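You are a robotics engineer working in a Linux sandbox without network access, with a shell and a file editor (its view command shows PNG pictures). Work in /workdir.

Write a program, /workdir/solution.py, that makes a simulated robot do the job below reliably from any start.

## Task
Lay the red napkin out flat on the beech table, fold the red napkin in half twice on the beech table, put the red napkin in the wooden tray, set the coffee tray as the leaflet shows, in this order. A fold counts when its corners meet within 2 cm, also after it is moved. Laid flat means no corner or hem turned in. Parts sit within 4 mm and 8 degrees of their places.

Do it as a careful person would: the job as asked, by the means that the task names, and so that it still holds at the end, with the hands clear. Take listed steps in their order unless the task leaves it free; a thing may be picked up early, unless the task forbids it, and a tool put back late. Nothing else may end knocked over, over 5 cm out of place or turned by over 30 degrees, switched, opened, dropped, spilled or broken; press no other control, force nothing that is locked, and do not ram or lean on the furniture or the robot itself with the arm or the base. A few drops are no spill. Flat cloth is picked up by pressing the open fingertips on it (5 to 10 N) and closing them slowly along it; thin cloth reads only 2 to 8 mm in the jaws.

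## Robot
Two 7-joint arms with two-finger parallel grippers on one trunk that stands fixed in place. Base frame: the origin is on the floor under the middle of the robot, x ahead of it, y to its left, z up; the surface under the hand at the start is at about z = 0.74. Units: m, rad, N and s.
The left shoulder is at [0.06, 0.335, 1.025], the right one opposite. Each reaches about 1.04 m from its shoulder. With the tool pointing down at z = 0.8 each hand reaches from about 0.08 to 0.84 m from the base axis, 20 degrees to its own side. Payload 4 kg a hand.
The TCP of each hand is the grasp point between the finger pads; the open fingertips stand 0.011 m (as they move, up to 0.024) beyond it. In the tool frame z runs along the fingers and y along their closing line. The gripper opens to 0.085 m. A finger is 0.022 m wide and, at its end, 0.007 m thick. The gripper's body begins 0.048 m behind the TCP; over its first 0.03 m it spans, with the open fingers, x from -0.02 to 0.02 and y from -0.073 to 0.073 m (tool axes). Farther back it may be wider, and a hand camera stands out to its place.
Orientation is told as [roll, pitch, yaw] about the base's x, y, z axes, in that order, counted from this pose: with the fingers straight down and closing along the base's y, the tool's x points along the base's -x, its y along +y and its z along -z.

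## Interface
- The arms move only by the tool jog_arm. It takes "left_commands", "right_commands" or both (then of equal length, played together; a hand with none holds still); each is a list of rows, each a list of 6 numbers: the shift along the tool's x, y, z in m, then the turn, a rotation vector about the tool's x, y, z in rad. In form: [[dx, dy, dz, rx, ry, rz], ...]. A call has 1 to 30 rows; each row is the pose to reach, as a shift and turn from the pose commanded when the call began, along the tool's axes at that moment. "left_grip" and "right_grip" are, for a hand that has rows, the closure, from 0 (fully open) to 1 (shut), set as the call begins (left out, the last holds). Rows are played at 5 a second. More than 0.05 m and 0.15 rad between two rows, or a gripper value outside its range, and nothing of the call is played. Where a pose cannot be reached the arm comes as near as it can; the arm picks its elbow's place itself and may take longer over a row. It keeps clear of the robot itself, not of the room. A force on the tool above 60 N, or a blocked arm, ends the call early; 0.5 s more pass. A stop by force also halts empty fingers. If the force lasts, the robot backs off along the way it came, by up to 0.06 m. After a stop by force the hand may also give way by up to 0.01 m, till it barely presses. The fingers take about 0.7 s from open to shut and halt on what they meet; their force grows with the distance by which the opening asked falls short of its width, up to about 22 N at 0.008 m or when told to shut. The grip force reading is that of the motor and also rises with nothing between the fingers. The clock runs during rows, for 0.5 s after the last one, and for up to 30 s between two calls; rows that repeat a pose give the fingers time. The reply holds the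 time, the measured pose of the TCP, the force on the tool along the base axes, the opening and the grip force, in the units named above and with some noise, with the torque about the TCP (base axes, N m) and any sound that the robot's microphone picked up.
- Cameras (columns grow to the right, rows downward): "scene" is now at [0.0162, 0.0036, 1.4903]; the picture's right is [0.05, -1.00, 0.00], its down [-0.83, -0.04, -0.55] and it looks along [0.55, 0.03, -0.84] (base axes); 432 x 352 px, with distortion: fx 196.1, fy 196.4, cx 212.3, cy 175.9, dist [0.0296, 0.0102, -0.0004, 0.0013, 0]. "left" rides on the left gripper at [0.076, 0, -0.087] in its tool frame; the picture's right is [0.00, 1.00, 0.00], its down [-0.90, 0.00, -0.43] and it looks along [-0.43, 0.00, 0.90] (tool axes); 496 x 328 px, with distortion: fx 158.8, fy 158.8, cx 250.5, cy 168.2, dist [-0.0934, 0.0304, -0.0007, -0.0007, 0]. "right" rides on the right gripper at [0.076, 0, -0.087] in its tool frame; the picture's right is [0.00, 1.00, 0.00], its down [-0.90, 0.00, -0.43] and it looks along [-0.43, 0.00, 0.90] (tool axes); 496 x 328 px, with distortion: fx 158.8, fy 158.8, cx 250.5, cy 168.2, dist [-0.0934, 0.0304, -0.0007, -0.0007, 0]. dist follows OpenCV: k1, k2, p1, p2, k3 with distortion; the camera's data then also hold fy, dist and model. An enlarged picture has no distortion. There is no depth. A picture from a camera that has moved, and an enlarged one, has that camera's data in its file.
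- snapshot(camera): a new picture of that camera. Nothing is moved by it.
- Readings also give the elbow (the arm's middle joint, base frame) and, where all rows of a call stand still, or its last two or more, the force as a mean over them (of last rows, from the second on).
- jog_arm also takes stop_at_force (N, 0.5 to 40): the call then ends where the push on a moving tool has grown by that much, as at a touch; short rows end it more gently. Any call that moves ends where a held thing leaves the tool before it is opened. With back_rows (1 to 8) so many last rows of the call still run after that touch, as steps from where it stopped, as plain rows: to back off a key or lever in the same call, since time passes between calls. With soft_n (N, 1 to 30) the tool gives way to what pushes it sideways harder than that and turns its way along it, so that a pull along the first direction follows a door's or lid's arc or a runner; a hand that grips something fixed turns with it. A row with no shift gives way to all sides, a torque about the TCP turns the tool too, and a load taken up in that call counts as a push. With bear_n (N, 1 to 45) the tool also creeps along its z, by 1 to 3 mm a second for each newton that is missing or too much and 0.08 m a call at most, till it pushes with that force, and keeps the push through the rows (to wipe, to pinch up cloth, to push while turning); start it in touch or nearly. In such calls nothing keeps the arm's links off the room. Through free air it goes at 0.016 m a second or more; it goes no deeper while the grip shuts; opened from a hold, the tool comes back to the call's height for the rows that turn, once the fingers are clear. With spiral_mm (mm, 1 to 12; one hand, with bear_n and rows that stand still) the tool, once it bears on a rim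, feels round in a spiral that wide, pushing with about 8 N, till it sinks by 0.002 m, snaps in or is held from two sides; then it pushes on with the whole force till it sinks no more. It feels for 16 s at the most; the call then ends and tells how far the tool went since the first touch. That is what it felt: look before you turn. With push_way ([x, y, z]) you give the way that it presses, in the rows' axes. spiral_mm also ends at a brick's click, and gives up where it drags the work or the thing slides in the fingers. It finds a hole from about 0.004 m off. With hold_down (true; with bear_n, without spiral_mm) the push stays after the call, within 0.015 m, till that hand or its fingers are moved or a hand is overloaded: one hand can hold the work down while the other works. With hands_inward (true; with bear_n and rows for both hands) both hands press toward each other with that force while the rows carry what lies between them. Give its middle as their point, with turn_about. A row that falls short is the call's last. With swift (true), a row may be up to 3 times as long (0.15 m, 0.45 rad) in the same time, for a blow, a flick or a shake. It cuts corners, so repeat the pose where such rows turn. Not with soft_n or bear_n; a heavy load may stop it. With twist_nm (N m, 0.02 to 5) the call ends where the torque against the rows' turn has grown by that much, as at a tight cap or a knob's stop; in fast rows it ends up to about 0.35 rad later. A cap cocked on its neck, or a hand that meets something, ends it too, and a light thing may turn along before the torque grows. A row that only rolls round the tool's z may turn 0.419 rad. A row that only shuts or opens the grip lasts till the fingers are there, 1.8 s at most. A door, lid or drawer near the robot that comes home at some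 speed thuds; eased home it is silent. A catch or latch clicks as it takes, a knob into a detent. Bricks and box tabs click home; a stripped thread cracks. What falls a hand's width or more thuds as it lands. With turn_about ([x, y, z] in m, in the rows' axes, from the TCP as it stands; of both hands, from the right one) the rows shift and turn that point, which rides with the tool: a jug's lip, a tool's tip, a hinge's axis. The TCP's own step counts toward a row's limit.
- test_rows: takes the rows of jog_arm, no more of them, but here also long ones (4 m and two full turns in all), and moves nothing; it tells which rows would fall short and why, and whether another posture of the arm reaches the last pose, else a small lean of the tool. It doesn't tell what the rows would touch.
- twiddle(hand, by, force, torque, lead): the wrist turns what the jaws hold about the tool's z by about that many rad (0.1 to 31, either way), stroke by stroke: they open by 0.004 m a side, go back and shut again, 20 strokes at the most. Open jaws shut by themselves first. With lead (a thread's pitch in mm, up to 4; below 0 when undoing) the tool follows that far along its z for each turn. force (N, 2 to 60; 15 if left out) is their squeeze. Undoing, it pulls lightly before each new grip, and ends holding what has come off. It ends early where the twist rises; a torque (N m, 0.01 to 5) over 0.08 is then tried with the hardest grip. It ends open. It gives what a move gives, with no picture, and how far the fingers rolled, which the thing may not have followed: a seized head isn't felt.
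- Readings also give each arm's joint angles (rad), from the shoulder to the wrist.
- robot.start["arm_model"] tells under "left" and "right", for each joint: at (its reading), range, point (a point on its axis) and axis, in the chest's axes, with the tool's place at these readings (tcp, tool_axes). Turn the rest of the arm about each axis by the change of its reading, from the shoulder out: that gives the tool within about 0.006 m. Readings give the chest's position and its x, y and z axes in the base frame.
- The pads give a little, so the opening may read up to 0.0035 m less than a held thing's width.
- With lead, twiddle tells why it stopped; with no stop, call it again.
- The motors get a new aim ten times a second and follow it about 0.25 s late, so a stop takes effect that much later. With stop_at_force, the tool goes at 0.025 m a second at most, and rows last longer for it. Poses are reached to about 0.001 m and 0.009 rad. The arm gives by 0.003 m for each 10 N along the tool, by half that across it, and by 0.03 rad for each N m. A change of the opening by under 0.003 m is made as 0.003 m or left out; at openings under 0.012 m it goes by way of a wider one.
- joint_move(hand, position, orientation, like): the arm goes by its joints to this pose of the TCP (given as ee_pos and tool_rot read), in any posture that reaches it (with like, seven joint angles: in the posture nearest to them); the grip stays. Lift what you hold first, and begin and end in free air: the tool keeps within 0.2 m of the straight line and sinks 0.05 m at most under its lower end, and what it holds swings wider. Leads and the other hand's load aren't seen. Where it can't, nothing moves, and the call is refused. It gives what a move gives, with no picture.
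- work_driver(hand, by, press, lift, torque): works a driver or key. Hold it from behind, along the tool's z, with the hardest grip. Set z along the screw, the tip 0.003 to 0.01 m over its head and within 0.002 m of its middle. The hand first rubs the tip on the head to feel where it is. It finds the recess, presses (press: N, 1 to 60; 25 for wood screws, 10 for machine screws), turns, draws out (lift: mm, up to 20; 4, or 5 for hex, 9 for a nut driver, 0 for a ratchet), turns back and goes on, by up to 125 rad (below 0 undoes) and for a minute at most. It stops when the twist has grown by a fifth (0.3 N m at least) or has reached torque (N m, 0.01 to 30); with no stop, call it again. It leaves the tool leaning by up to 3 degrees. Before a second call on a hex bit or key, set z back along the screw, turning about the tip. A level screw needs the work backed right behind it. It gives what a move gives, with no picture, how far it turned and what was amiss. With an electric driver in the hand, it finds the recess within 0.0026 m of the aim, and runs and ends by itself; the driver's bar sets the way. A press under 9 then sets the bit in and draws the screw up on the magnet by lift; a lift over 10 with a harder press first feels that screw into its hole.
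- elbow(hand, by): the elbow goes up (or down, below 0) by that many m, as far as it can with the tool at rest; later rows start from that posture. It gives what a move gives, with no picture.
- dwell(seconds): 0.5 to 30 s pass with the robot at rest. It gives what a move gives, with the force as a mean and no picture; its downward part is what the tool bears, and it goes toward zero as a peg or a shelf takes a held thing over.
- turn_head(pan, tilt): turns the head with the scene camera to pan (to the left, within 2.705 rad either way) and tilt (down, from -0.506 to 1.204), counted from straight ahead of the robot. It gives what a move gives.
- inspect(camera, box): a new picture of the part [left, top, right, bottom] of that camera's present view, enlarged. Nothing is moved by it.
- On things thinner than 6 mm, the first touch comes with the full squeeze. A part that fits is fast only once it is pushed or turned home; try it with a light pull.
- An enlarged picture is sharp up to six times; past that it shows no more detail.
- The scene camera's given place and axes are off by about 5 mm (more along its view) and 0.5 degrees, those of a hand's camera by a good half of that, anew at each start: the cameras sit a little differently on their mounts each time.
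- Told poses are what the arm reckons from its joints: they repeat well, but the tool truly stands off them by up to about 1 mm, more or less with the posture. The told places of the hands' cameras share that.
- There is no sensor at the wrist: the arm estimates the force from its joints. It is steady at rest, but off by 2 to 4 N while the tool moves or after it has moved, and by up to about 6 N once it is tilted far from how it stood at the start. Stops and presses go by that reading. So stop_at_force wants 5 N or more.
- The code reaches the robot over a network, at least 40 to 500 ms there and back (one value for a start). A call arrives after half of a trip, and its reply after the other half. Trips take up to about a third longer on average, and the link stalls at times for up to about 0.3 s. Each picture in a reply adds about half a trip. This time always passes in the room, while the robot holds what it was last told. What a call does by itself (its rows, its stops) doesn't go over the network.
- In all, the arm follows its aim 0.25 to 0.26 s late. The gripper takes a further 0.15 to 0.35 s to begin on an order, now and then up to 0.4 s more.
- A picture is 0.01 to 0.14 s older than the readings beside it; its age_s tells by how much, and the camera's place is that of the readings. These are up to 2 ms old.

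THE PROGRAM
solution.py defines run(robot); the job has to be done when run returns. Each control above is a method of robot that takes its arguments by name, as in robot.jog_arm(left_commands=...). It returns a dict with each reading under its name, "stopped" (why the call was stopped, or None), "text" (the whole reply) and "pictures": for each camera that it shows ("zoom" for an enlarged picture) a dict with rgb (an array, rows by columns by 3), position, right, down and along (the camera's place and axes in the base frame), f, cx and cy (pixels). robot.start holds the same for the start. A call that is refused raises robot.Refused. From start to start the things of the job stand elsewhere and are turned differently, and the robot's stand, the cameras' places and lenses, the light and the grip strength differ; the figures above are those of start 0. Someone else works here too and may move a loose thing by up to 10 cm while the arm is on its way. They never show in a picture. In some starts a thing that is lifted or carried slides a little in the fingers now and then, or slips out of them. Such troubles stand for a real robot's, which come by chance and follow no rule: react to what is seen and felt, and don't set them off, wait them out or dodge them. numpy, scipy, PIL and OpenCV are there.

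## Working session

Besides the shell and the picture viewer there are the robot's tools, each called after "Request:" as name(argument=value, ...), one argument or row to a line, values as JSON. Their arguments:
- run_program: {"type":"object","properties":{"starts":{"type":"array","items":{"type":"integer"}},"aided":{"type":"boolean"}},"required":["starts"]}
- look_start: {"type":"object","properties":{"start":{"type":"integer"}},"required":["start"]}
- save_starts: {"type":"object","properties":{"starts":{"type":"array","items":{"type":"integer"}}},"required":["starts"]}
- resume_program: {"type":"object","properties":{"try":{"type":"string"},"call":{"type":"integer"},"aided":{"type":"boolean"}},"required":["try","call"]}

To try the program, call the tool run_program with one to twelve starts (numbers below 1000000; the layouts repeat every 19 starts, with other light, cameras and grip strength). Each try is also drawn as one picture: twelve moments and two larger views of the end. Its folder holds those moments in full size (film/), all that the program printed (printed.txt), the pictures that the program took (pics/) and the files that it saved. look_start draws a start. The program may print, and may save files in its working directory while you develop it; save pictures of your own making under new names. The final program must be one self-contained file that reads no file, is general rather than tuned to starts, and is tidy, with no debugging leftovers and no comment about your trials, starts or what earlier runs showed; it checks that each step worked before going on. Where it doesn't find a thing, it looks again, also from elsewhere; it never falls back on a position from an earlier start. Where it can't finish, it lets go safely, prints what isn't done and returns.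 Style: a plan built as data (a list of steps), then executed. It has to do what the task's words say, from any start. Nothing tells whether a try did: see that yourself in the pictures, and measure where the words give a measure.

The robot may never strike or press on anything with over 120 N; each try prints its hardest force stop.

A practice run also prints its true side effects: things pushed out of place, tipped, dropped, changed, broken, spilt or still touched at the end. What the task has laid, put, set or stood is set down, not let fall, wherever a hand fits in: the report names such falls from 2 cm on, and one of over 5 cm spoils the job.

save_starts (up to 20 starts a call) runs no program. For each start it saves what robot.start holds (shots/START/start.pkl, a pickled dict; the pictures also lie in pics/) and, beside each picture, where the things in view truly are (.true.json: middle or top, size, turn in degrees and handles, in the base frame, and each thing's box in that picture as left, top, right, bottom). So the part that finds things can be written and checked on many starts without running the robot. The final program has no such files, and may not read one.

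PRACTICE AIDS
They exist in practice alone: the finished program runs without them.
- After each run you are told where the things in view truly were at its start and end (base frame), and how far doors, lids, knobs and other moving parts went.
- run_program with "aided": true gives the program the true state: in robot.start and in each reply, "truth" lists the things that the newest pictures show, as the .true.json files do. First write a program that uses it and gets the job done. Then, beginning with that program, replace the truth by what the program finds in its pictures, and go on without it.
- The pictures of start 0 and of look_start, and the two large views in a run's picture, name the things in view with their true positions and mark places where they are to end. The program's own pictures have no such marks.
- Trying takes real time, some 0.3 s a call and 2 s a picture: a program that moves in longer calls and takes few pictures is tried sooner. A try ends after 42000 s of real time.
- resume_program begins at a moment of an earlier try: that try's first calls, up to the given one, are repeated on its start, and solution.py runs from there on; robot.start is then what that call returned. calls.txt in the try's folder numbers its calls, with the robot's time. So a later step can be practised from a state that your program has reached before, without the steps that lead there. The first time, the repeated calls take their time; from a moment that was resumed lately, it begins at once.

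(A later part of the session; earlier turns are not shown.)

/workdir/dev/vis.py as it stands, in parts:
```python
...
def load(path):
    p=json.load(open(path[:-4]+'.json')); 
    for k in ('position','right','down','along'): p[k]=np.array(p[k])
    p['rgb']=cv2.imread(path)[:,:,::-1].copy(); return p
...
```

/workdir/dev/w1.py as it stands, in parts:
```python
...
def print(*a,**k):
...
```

View /tmp/m0.png

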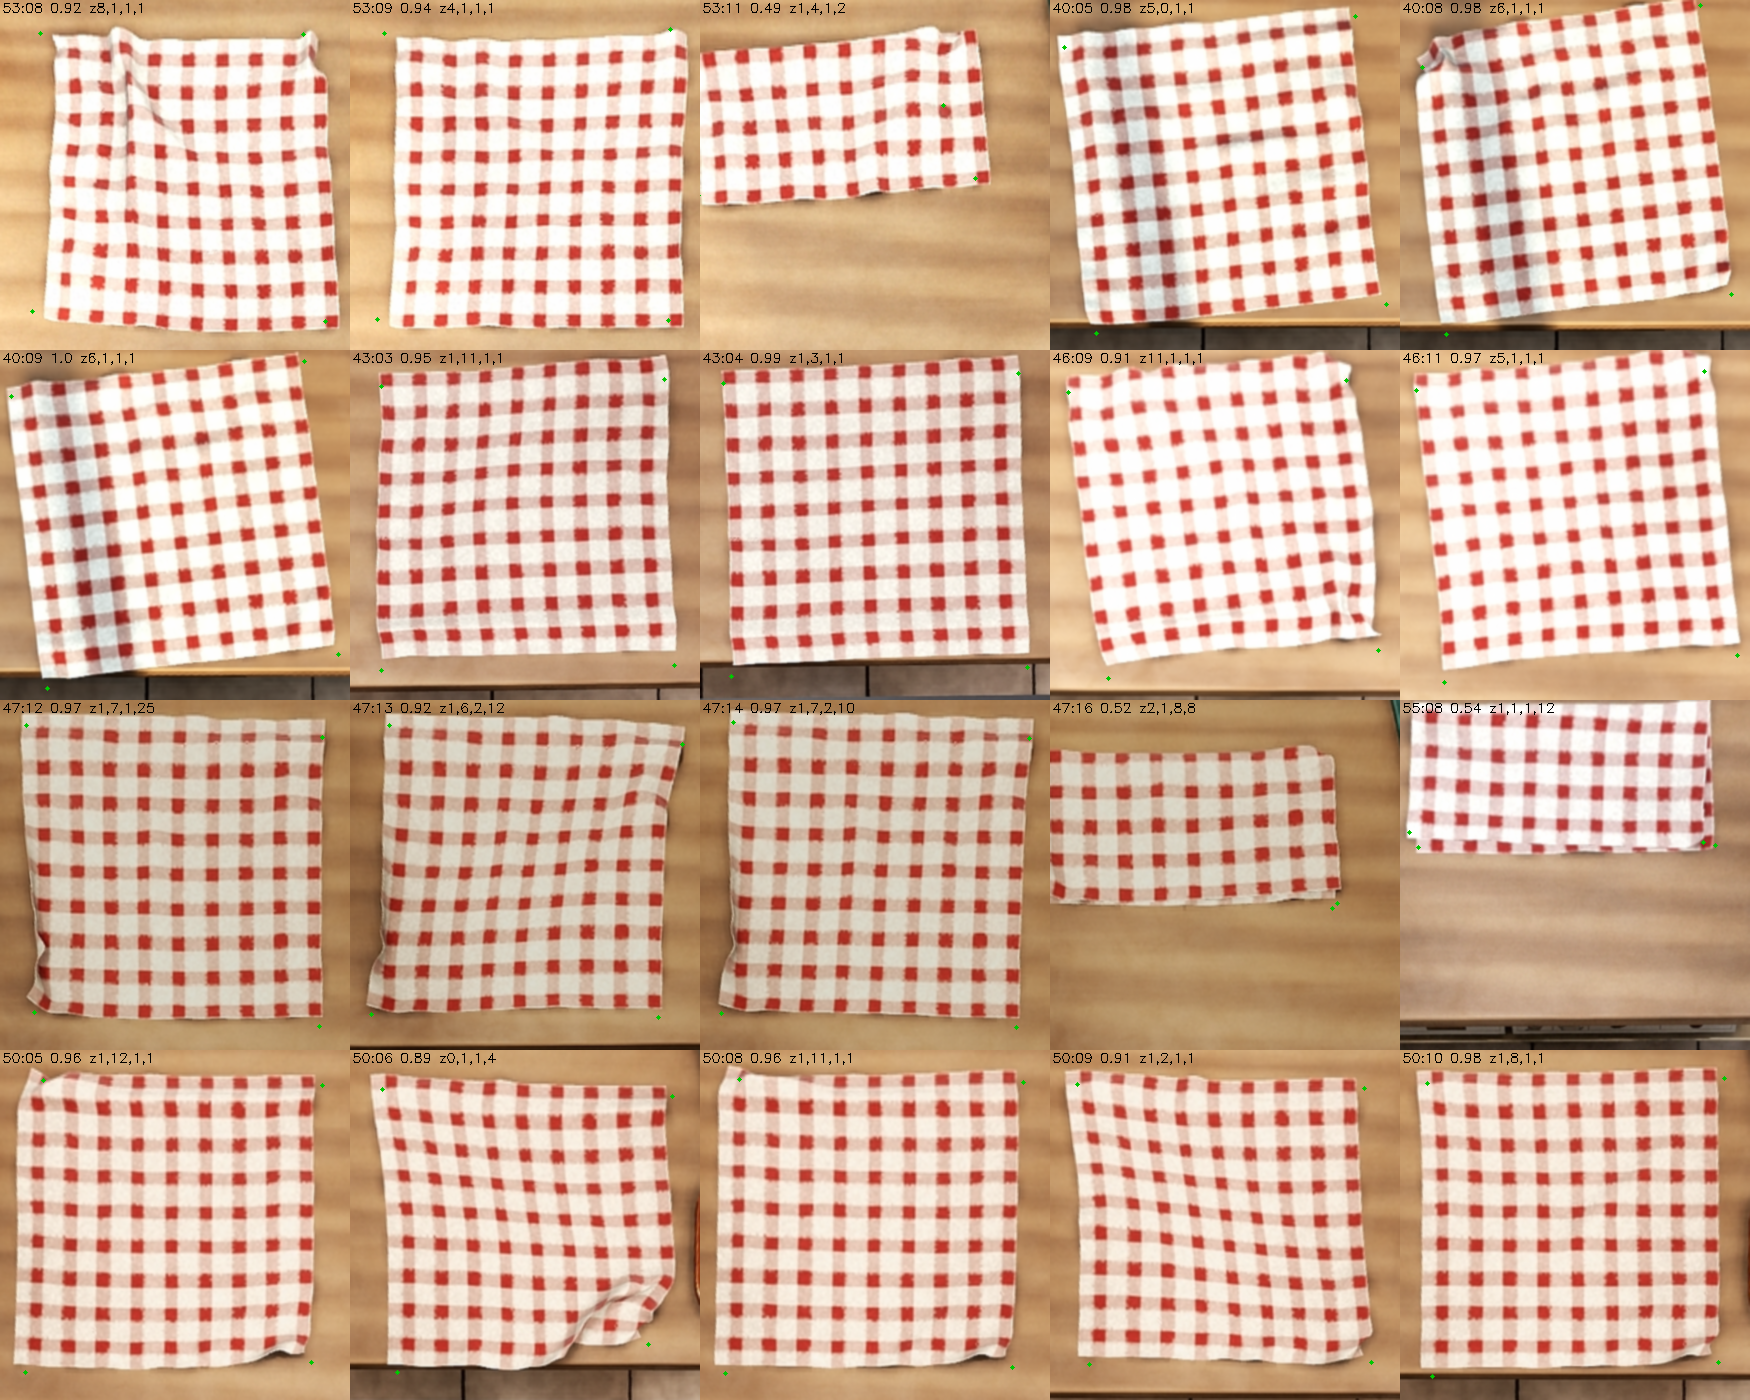

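```bash
cd /workdir; awk '/^LOOK 10/{f=1} /^LOOK 12/{f=0} f' runs/033_start53/log.txt | cut -c1-260; python3 - <<'E'
import json,glob
for s in (53%19,):
    t=json.load(open(sorted(glob.glob(f'/workdir/shots/{s}/pics/*scene.true.json'))[0]))
    t=t if isinstance(t,list) else t.get('things',t)
    for k in t:
        if 'table' in k['name']: print(k)
E
```

```text
LOOK 10 call 115 t 207.3 area 0.970 hem 0.93 sides [.285,.286,.293,.29] bulge 0.005 blunt [-3,0,-2,1] corners [([.545,.214],.91,0),([.255,.222],.88,1),([.255,-.072],.94,0),([.554,-.075],.85,1)]
TRUE 10 0.94 0.748 [[.537,.215,.744],[.251,.221,.741],[.25,-.07,.741],[.541,-.072,.741]] [286,287,291,291,404,412]
TAKE {'left': ('fold',[.398,.202],91,.042),'right': ('fold',[.402,-.055],-89,.042)}
#116 jog_ 7 {'swift': True,'left_grip': 0.51,'right_grip': 0.51} t 210.1  L [.397,.201,.867] [0,0,1.59] F[-2.0,2.0,-.0] gap 0.0424 q[-.5,.9,-1.4,2.0,1.0,1.2,.2] R [.402,-.055,.865] [0,-.01,-1.56] F[1.0,0,-.0] gap 0.0424 q[.3,.6,-.5,1.8,.4,.9,.5]
#117 snapshot left
  like 0.96
#118 snapshot right
  like 0.98
NEAR True {'left': [-7.0,-.0],'right': [-8.0,2.0]}
#119 jog_ 4 {} t 211.7  L [.39,.202,.766] [0,0,1.59] F[-2.0,-1.0,2.0] gap 0.0424 q[-.4,1.1,-1.2,2.1,1.3,1.0,-.0] R [.394,-.054,.765] [0,-.01,-1.56] F[-1.0,1.0,3.0] gap 0.0424 q[.4,.8,-.4,1.9,.5,.6,.4]
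#120 jog_ 4 {'bear_n': 7} t 213.1  L [.39,.202,.764] [0,0,1.59] F[-1.0,-1.0,4.0] gap 0.0424 q[-.4,1.1,-1.2,2.1,1.3,1.0,-.0] R [.394,-.054,.763] [0,-.01,-1.56] F[-1.0,0,7.0] gap 0.0424 q[.4,.8,-.4,1.9,.5,.6,.4]
#121 jog_ 4 {'bear_n': 7,'left_grip': 1.0,'right_grip': 1.0} t 216.5  L [.391,.201,.765] [0,0,1.58] F[-2.0,-1.0,7.0] gap 0.0021 q[-.4,1.1,-1.2,2.1,1.3,1.0,-.0] R [.395,-.054,.765] [0,0,-1.56] F[-1.0,0,7.0] gap 0.0021 q[.4,.8,-.4,1.9,.5,.6,.4]
#122 jog_ 30 {} t 223.1  L [.512,.183,.77] [.5,0,1.58] F[-2.0,-1.0,-.0] gap 0.0021 q[-.2,1.4,-1.1,1.1,.8,1.6,.8] R [.511,-.074,.77] [-.5,0,-1.57] F[0,0,4.0] gap 0.0021 q[.2,1.2,-.5,1.0,.2,1.5,1.0]
#123 jog_ 2 {'left_grip': 0.76,'right_grip': 0.76} t 224.4  L [.512,.183,.771] [.5,0,1.58] F[-2.0,-1.0,-.0] gap 0.02 q[-.2,1.4,-1.1,1.1,.8,1.6,.8] R [.511,-.074,.77] [-.5,0,-1.57] F[0,1.0,5.0] gap 0.0195 q[.2,1.2,-.5,1.0,.2,1.5,1.0]
#124 jog_ 6 {} t 226.2  L [.557,.183,.84] [.5,0,1.58] F[-3.0,-3.0,-1.0] gap 0.02 q[-.1,1.3,-1.2,.9,.8,1.8,.9] R [.556,-.074,.84] [-.5,0,-1.57] F[1.0,1.0,-1.0] gap 0.02 q[.3,1.2,-.5,.6,.2,1.8,1.0]
#125 jog_ 8 {'swift': True} t 229.0  L [.418,.4,1.029] [0,0,1.58] F[-2.0,0,2.0] gap 0.02 q[-1.1,.7,-1.7,1.7,.7,1.6,.9] R [.419,-.42,1.028] [0,0,-1.57] F[0,1.0,.0] gap 0.02 q[-.7,.2,-.5,1.7,.1,1.2,1.7]
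#126 inspect scene
LOOK 11 call 126 t 229.0 area 0.519 hem 0.89 sides [.153,.287,.158,.287] bulge 0.005 blunt [-2,0,2,5] corners [([.523,.2],.89,1),([.373,.186],.9,1),([.395,-.103],.96,0)]
TRUE 11 0.49 0.759 [[.37,.177,.741],[.366,.185,.744],[.387,-.1,.741],[.46,-.068,.742]] [8,79,261,269,277,285]
PRINT 229 s,done: fold the napkin in half
#127 inspect scene
{'name': 'beech table', 'top': [0.6, 0.03, 0.74], 'size': [1.23, 0.79], 'yaw': -90.0}
```

```bash
cd /workdir; ls; wc -l src/*.py; cat src/10_core.py src/20_room.py
```

```text
__pycache__
dev
old
pics
runs
shots
solution.py
src
src_v1
start0
   348 src/10_core.py
   127 src/20_room.py
   208 src/30_clothvis.py
   114 src/35_job.py
   159 src/40_handling.py
   277 src/42_flatten.py
   192 src/45_fold.py
   237 src/50_partvis.py
   373 src/55_coffee.py
    64 src/90_plan.py
  2099 total
"""Flatten, fold and put away the napkin, then set the coffee tray as its leaflet shows."""
import collections
import copy
import itertools
import re

import cv2
import numpy as np
from scipy import ndimage
from scipy.optimize import least_squares
from scipy.spatial.transform import Rotation

HANDS = ("left", "right")
SIDE = {"left": 1.0, "right": -1.0}
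TABLE_Z = 0.74
FULL_GAP = 0.085
WRIST_BACK = 0.31        # from the TCP to the wrist's bend
WRIST_NEAREST = 0.262    # the elbow folds no further than this wrist-to-shoulder distance
WRIST_FARTHEST = 0.69
POSTURE = [-0.3, 0.58, -0.8, 1.45, 0.45, 1.35, 1.9]         # the joints of either arm over the table
POSTURE_PLAY = [1.3, 0.58, 1.25, 1.5, 1.5, 1.3, np.inf]
FINGERS_DOWN = np.diag([-1.0, 1.0, -1.0])
# An open finger's end and its inner edge as the hand's camera sees them: from, to, and the way off the finger.
FINGER_EDGES = [((0.011, 0.0437, 0.008), (0.011, 0.0477, 0.008), (0, 0, 1)),
                ((-0.011, 0.0427, -0.014), (-0.011, 0.0427, 0.004), (0, -1, 0))]


class StepFailed(Exception):
    """A step that could not be brought off."""


# ---------------------------------------------------------------- geometry

def unit(angle):
    return np.array([np.cos(angle), np.sin(angle)])


def heading(v):
    return float(np.arctan2(v[1], v[0]))


def length(v):
    return np.linalg.norm(v, axis=-1)


def direction(v):
    return np.asarray(v, float) / length(v)


def turned(v, angle):
    c, s = np.cos(angle), np.sin(angle)
    return np.asarray(v, float) @ np.array([[c, s], [-s, c]])


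def wrap(angle, period=2 * np.pi):
    return (angle + period / 2) % period - period / 2


def at_height(xy, z):
    xy = np.asarray(xy, float)
    return np.concatenate([xy, np.broadcast_to(z, xy.shape[:-1])[..., None]], axis=-1)


def pose(xy, z, yaw, pitch=0.0, roll=0.0):
    """A tool pose. The yaw is not wrapped: it also tells which way the wrist is wound."""
    return np.array([xy[0], xy[1], z, roll, pitch, yaw], float)


def axes_of(tool):
    """The tool's x, y and z axes, as a matrix's columns."""
    (cr, cp, cy), (sr, sp, sy) = np.cos(tool[3:]).tolist(), np.sin(tool[3:]).tolist()
    return np.array([[-cy * cp, cy * sp * sr - sy * cr, -cy * sp * cr - sy * sr],
                     [-sy * cp, sy * sp * sr + cy * cr, cy * sr - sy * sp * cr],
                     [sp, cp * sr, -cp * cr]])


def pose_from(position, axes, near_yaw):
    angles = Rotation.from_matrix(axes @ FINGERS_DOWN).as_euler("xyz")
    return np.array([*position, *angles[:2], near_yaw + wrap(angles[2] - near_yaw)])


def shifted(tool, dz=0.0, xy=(0.0, 0.0)):
    return tool + np.array([xy[0], xy[1], dz, 0, 0, 0])


def fingertip(gap):
    """How far the fingertips stand beyond the TCP at this opening."""
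    return float(np.interp(gap, [0, 0.03, 0.05, 0.07, FULL_GAP], [0.0245, 0.0235, 0.0215, 0.0165, 0.011]))


def wrist_of(tool):
    return tool[:3] - WRIST_BACK * axes_of(tool)[:, 2]


def wrist_reach(hand, tool):
    """Distance from the shoulder to the wrist."""
    return float(length(wrist_of(tool) - [0.06, 0.335 * SIDE[hand], 1.025]))


def middle_yaw(hand, xy):
    """The tool's yaw that leaves the last joint most room, with the wrist over this place."""
    bearing = np.arctan2(SIDE[hand] * xy[1] - 0.335, xy[0] - 0.06)
    return SIDE[hand] * (2.75 + max(1.1 * bearing, -0.9))


def yaw_allowed(hand, tool):
    """Whether the last joint stays clear of its ends."""
    return abs(tool[5] - middle_yaw(hand, wrist_of(tool))) < 2.45 + 0.5 * abs(tool[3])


def beyond_reach(hand, tool):
    reach = wrist_reach(hand, tool)
    return max(WRIST_NEAREST - reach, reach - WRIST_FARTHEST, 0.0)


def leaned_into_reach(hand, tool):
    """The pose, pitched about the jaws' closing line as little as the arm's reach asks for."""
    if not beyond_reach(hand, tool):
        return tool.copy()
    options = [tool + np.array([0, 0, 0, 0, lean, 0]) for lean in sorted(np.linspace(-0.3, 0.3, 21), key=abs)]
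    return min(options, key=lambda option: beyond_reach(hand, option))


def lattice(moves, reach):
    """All sums of the moves, each taken from -reach to reach times."""
    counts = np.indices([2 * reach + 1] * len(moves)).reshape(len(moves), -1).T - reach
    return counts @ moves


# ---------------------------------------------------------------- pictures

class Picture:
    """A camera picture and its projection."""

    def __init__(self, data):
        self.rgb = data["rgb"]
        self.position = np.array(data["position"], float)
        self.axes = np.array([data["right"], data["down"], data["along"]], float)
        self.focal = np.array([data["f"], data.get("fy", data["f"])], float)
        self.centre = np.array([data["cx"], data["cy"]], float)
        self.dist = data.get("dist")

    def corrected(self, error):
        """The picture with its camera shifted and turned by this much, along the camera's own axes."""
        picture = copy.copy(self)
        picture.position = self.position + error[:3] @ self.axes
        picture.axes = Rotation.from_rotvec(error[3:]).as_matrix().T @ self.axes
        return picture

    def project(self, points):
        local = (np.asarray(points, float) - self.position) @ self.axes.T
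        depth = np.maximum(local[..., 2], 1e-3)
        x, y = local[..., 0] / depth, local[..., 1] / depth
        if self.dist is not None:
            k1, k2, p1, p2, k3 = self.dist
            r = x * x + y * y
            gain = 1 + r * (k1 + r * (k2 + r * k3))
            x, y = (x * gain + 2 * p1 * x * y + p2 * (r + 2 * x * x),
                    y * gain + p1 * (r + 2 * y * y) + 2 * p2 * x * y)
        return np.stack([x, y], axis=-1) * self.focal + self.centre

    def holds(self, pixels):
        rows, columns = self.rgb.shape[:2]
        return np.all((pixels >= 0) & (pixels <= [columns - 1, rows - 1]), axis=-1)


def sample(image, pixels):
    """The image, interpolated at an array of (column, row) places."""
    flat = np.asarray(pixels, np.float32).reshape(-1, 2)
    grid = np.concatenate([flat, np.zeros((-len(flat) % 1024, 2), np.float32)]).reshape(-1, 1024, 2)
    values = cv2.remap(image, grid, None, cv2.INTER_LINEAR, borderMode=cv2.BORDER_REPLICATE)
    return values.reshape(-1, *image.shape[2:])[:len(flat)].reshape(np.shape(pixels)[:-1] + image.shape[2:])


class TopView:
    """A picture redrawn as a map of a level plane: x runs up it and y to its left."""

    def __init__(self, picture, low, high, step=0.001, z=TABLE_Z + 0.002):
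        self.high, self.step = np.array(high, float), step
        rows, columns = np.round((self.high - low) / step).astype(int)
        self.xy = self.place(np.stack(np.meshgrid(np.arange(columns), np.arange(rows)), axis=-1))
        pixels = picture.project(at_height(self.xy, z))
        self.seen = picture.holds(pixels)
        self.rgb = cv2.GaussianBlur(sample(picture.rgb, pixels).astype(np.float32), (0, 0), 0.7) + 4
        self.red = np.log(self.rgb[..., 0] / self.rgb[..., 1])
        self.yellow = np.log(self.rgb[..., 1] / self.rgb[..., 2])

    def place(self, pixels):
        return self.high - np.asarray(pixels, float)[..., ::-1] * self.step

    def pixel(self, xy):
        return ((self.high - xy) / self.step)[..., ::-1]

    def at(self, image, xy):
        return sample(image.astype(np.float32), self.pixel(xy))


def correlation(a, b):
    a, b = np.ravel(a) - np.mean(a), np.ravel(b) - np.mean(b)
    return float(a @ b / (length(a) * length(b) + 1e-9))


# ---------------------------------------------------------------- the robot

class Rig:
    """The arms and cameras, worked by absolute poses in the base frame."""

    def __init__(self, robot):
        self.robot = robot
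        self.reply = robot.start
        self.aim = {hand: pose((0, 0), 0, 0) for hand in HANDS}
        self.resync()
        self.lens = {}
        self.camera_error = {name: np.zeros(6) for name in (*HANDS, "scene")}

    def resync(self):
        for hand in HANDS:
            angles = self.reply[hand + "_joint angles"]
            bearing = np.arctan2(SIDE[hand] * self.reply[hand + "_ee_pos"][1] - 0.335,
                                 self.reply[hand + "_ee_pos"][0] - 0.06)
            self.aim[hand][5] = SIDE[hand] * (2.9 + 1.1 * bearing - angles[6])
            self.aim[hand] = self.measured(hand)

    def measured(self, hand):
        tool = np.array(list(self.reply[hand + "_ee_pos"]) + list(self.reply[hand + "_tool_rot"]), float)
        tool[5] = self.aim[hand][5] + wrap(tool[5] - self.aim[hand][5])
        return tool

    def gap(self, hand):
        return self.reply[hand + "_finger_gap"]

    def force(self, hand):
        return np.array(self.reply[hand + "_contact_force"])

    def move(self, paths, gaps=None, speed=0.22, spin=0.7, rest=0, go_on=False, **options):
        """Lead each hand through its waypoints, in step with the other. Tells whether all rows ran.

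        With go_on, the move is carried on if a held thing leaves a hand on the way.
        """
        paths = {hand: np.atleast_2d(path) for hand, path in paths.items()}
        rows = {hand: [self.aim[hand]] for hand in paths}
        for leg in range(len(next(iter(paths.values())))):
            steps = {hand: paths[hand][leg] - rows[hand][-1] for hand in paths}
            seconds = max(max(length(d[:3]) / speed, length(d[3:]) / spin) for d in steps.values())
            count = max(1, int(np.ceil(5 * seconds - 1e-6)))
            for hand in paths:
                rows[hand] += [rows[hand][-1] + steps[hand] * (i + 1) / count for i in range(count)]
        rows = {hand: np.array(r[1:] + r[-1:] * rest) for hand, r in rows.items()}
        if speed > 0.24 or spin > 0.72:
            options["swift"] = True
        while len(next(iter(rows.values()))):
            count = min(self._rows_that_fit(hand, r) for hand, r in rows.items())
            if not self._play({hand: r[:count] for hand, r in rows.items()}, gaps or {}, options):
                lost = re.search(r"row (\d+).*left the tool", self.reply["stopped"] or "")
                if not (lost and go_on):
                    return False
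                left_over = {hand: r[min(int(lost[1]), len(r) - 1):] for hand, r in rows.items()}
                return self.move(left_over, None, speed, spin, go_on=True, **options)
            rows, gaps = {hand: r[count:] for hand, r in rows.items()}, None
        return True

    def _rows_that_fit(self, hand, rows):
        too_far = np.flatnonzero(length(rows[:30, 3:] - self.aim[hand][3:]) > 3.0)
        return too_far[0] if len(too_far) else min(30, len(rows))

    def _play(self, rows, gaps, options):
        call = dict(options)
        for hand, tools in rows.items():
            origin, frame = self.aim[hand][:3], axes_of(self.aim[hand])
            call[hand + "_commands"] = [
                [*map(float, (tool[:3] - origin) @ frame),
                 *map(float, Rotation.from_matrix(frame.T @ axes_of(tool)).as_rotvec())] for tool in tools]
            if hand in gaps:
                call[hand + "_grip"] = float(np.clip(1 - gaps[hand] / FULL_GAP, 0, 1))
        self.reply = self.robot.jog_arm(**call)
        cut_short = bool(self.reply["stopped"]) or "out of reach" in self.reply["text"]
        for hand, tools in rows.items():
            self.aim[hand] = tools[-1].copy()
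            off = self.measured(hand) - self.aim[hand]
            if cut_short or "bear_n" in options or length(off[:3]) > 0.004 or length(off[3:]) > 0.03:
                self.aim[hand] = self.measured(hand)
        return not cut_short

    def dash(self, paths, gaps=None):
        """A quick move of empty hands through free air."""
        return self.move(paths, gaps, speed=0.5, spin=2.0, rest=1, go_on=True)

    def stay(self, hands, gap=None, rows=1, **options):
        """Stand still, to work the fingers or to press."""
        gaps = None if gap is None else dict.fromkeys(hands, gap)
        return self.move({hand: self.aim[hand] for hand in hands}, gaps, rest=rows - 1, **options)

    def wound_up(self, hand):
        """Whether the arm has strayed into a posture that leaves its joints little room."""
        return np.any(np.abs(np.subtract(self.reply[hand + "_joint angles"], POSTURE)) > POSTURE_PLAY)

    def repose(self, hand, tool):
        """Go by the joints to this pose, in the arm's usual posture. Tells whether there was a way."""
        try:
            self.reply = self.robot.joint_move(hand=hand, position=[float(v) for v in tool[:3]],
                                               orientation=[float(wrap(v)) for v in tool[3:]], like=POSTURE)
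        except self.robot.Refused:
            return False
        self.resync()
        return True

    def snapshot(self, camera):
        picture = Picture(self.robot.snapshot(camera=camera)["pictures"][camera]).corrected(self.camera_error[camera])
        self.lens[camera] = picture, self._mount(camera)
        return picture

    def _mount(self, camera):
        tool = self.measured(camera) if camera in HANDS else np.zeros(6)
        return tool[:3], axes_of(tool)

    def enlarge(self, camera, points):
        """An enlarged picture that holds these points."""
        if camera not in self.lens:
            self.snapshot(camera)
        lens, (origin_then, axes_then) = self.lens[camera]
        origin, axes = self._mount(camera)
        pixels = lens.project(origin_then + (points - origin) @ axes @ axes_then.T)
        size = np.array(lens.rgb.shape[1::-1])
        low = np.clip(np.floor(pixels.min(axis=0)) - 2, 0, size - 20)
        high = np.clip(np.ceil(pixels.max(axis=0)) + 2, low + 20, size)
        reply = self.robot.inspect(camera=camera, box=[int(v) for v in (*low, *high)])
        return Picture(reply["pictures"]["zoom"]).corrected(self.camera_error[camera])

    def gauge_by_fingers(self, hand):
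        """Learn how a hand's camera sits on its mount from where it shows the open fingers' edges."""
        picture, tool = self.snapshot(hand), self.measured(hand)
        red = np.log(cv2.GaussianBlur(picture.rgb[..., 0].astype(np.float32), (0, 0), 0.6) + 40)
        edges = [(np.linspace(first, last, 6) * (1, side, 1), 0.0008 * np.array(outward) * (1, side, 1))
                 for first, last, outward in FINGER_EDGES for side in (1, -1)]
        inner, outer = (tool[:3] + np.concatenate([points + sense * outward for points, outward in edges]) @ axes_of(tool).T
                        for sense in (-1, 1))
        error = np.zeros(3)
        for step, reach in ((0.001, 12), (0.00025, 4)):
            errors = error + lattice(np.eye(3) * step, reach)
            dark, light = (sample(red, picture.project(points - (errors @ picture.axes)[:, None]))
                           for points in (inner, outer))
            scores = np.sqrt(np.maximum(light - dark, 0)).mean(axis=1)
            error = errors[np.argmax(scores)]
        if scores.max() > 0.5 and length(error[:2]) < 0.008:
            self.camera_error[hand][:3] += error

    def level_head(self):
        self.reply = self.robot.turn_head(pan=0.0, tilt=1.0)


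# ---------------------------------------------------------------- seeing the table

class Box:
    """A rectangle on the table. Its yaw is the heading of its first side."""

    def __init__(self, centre, yaw, size):
        self.centre, self.yaw, self.size = np.array(centre, float), float(yaw), np.array(size, float)

    def place(self, local):
        return self.centre + turned(local, self.yaw)

    def local(self, xy):
        return turned(xy - self.centre, -self.yaw)

    def corners(self):
        return self.place(self.size / 2 * [(1, 1), (-1, 1), (-1, -1), (1, -1)])

    def outside_by(self, xy):
        return np.max(np.abs(self.local(xy)) - self.size / 2, axis=-1)


def best_box(view, feature, size, yaws, front_only=False):
    """The rectangle of this size in which the feature most exceeds that of its surround, and by how much."""
    reach = int((length(size) / 2 + 0.03) / view.step)
    offsets = -np.moveaxis(np.mgrid[-reach:reach + 1, -reach:reach + 1], 0, -1) * view.step
    found = []
    for yaw in yaws:
        shape = Box((0, 0), yaw, size)
        outside = shape.outside_by(offsets)
        inner = np.clip(0.5 - outside / view.step, 0, 1) * (1 + 2 * (outside > -0.02))
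        outer = np.clip(0.5 + outside / view.step, 0, 1) * (outside < 0.02)
        if front_only:
            outer *= shape.local(offsets)[..., 1] < 0
        kernel = inner / inner.sum() - outer / outer.sum()
        response = cv2.filter2D(feature.astype(np.float32), -1, kernel.astype(np.float32),
                                borderType=cv2.BORDER_CONSTANT)
        _, score, _, pixel = cv2.minMaxLoc(response)
        found.append((score, Box(view.place(pixel), yaw, size)))
    return max(found, key=lambda option: option[0])


def first_fall(places, profile, by):
    """The first of the places at which the profile has dropped by so much within three steps."""
    return float(places[3 + np.argmax(np.append(profile[:-4] - profile[3:-1], np.inf) > by)])


def tones(view, wood):
    """How much redder, yellower and lighter than the bare wood each place is."""
    return [channel - np.median(channel[wood & view.seen])
            for channel in (view.red, view.yellow, np.log(view.rgb[..., 1]))]


# For each thing: the size and the height of its outline, and its colour as a function of the tones.
OUTLINES = {
    "crockery tray": ((0.27, 0.19), 0.006, lambda red, yellow, light: (-red - 0.2) / 0.15 * (light < 0.3)),
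    "wooden tray": ((0.245, 0.245), 0.018,
                    lambda red, yellow, light: (red - 0.3 * np.clip(light, -0.5, 0.5) - 0.04) / 0.2 * (yellow > -0.05)),
    "leaflet": ((0.42, 0.02), 0.005, lambda red, yellow, light: (-yellow - 0.08) / 0.1 * np.clip(light / 0.2, 0, 1)),
    "coffee tray": ((0.25, 0.15), 0.007,
                    lambda red, yellow, light: np.maximum((yellow - 0.03) / 0.2, (light - 0.3) / 0.15)),
}


class Room:
    """Where the table's edges, the three trays and the leaflet are."""

    def __init__(self, picture):
        low, high = (0.1, -0.8), (0.9, 0.72)
        view = TopView(picture, low, high, 0.004, TABLE_Z)
        x, y = view.xy[..., 0], view.xy[..., 1]
        middle = (x > 0.28) & (x < 0.62) & (np.abs(y) < 0.55)
        _, yellow, light = tones(view, middle)
        near, aside = x[:, 0] < 0.33, y[0] > 0.4
        self.front = first_fall(x[near, 0], np.median(light[near][:, np.abs(y[0]) < 0.5], axis=1), 0.22) + 0.006
        tint = np.median(yellow[(x[:, 0] > 0.4) & (x[:, 0] < 0.9)][:, aside], axis=0)
        self.left = first_fall(y[0, aside][::-1], tint[::-1], 0.12) - 0.004
        self.things = {}
        for name, (_, height, _) in OUTLINES.items():
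            view = TopView(picture, low, high, 0.004, TABLE_Z + height)
            if not self._find(name, view, middle, np.radians(np.arange(-134, -45, 2))):
                raise StepFailed(f"the {name} is not to be seen")

    def _find(self, name, view, wood, yaws):
        size, _, colour = OUTLINES[name]
        free = view.seen & self.on_table(view.xy, -0.02) & (self.clearance(view.xy, but=name) > -0.005)
        if name == "leaflet":
            free &= (view.xy[..., 0] > self.front + 0.2) & (np.abs(view.xy[..., 1]) < 0.5)
        elif "leaflet" in self.things:
            free &= view.xy[..., 0] < self.back(view.xy[..., 1])
        feature = np.clip(colour(*tones(view, wood)), 0, 1) * free
        score, box = best_box(view, feature, np.array(size), yaws, front_only=name == "leaflet")
        if score > 0.25:
            self.things[name] = Box(box.place((0, 0.09)), box.yaw, (0.42, 0.2)) if name == "leaflet" else box
        return score > 0.25

    def find_again(self, name, picture):
        """Bring a tray's place up to date from a nearer picture. Tells whether it shows there."""
        box = self.things[name]
        view = TopView(picture, box.centre - 0.3, box.centre + 0.3, 0.0025, TABLE_Z + OUTLINES[name][1])
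        wood = self.on_table(view.xy) & (self.clearance(view.xy) > 0.01)
        return self._find(name, view, wood, box.yaw + np.radians(np.arange(-30, 31, 1.5)))

    def shift(self, offset):
        self.front, self.left = self.front + offset[0], self.left + offset[1]
        for box in self.things.values():
            box.centre += offset

    def on_table(self, xy, margin=0.0):
        return (xy[..., 0] > self.front + margin) & (xy[..., 1] < self.left - margin)

    def clearance(self, xy, but=None):
        """How far these points are from the trays and the leaflet."""
        return np.min([np.ones(np.shape(xy)[:-1])]
                      + [box.outside_by(xy) for name, box in self.things.items() if name != but], axis=0)

    def free_sides(self):
        """The least and the greatest y of the free strip between the trays."""
        return (max(self.things[name].corners()[:, 1].max() for name in ("coffee tray", "crockery tray")),
                self.things["wooden tray"].corners()[:, 1].min())

    def back(self, y):
        """The x of the leaflet's foot line at this y."""
        leaflet = self.things["leaflet"]
        foot = leaflet.place((0, -0.1))
        return foot[0] + (y - foot[1]) / np.tan(leaflet.yaw)
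```

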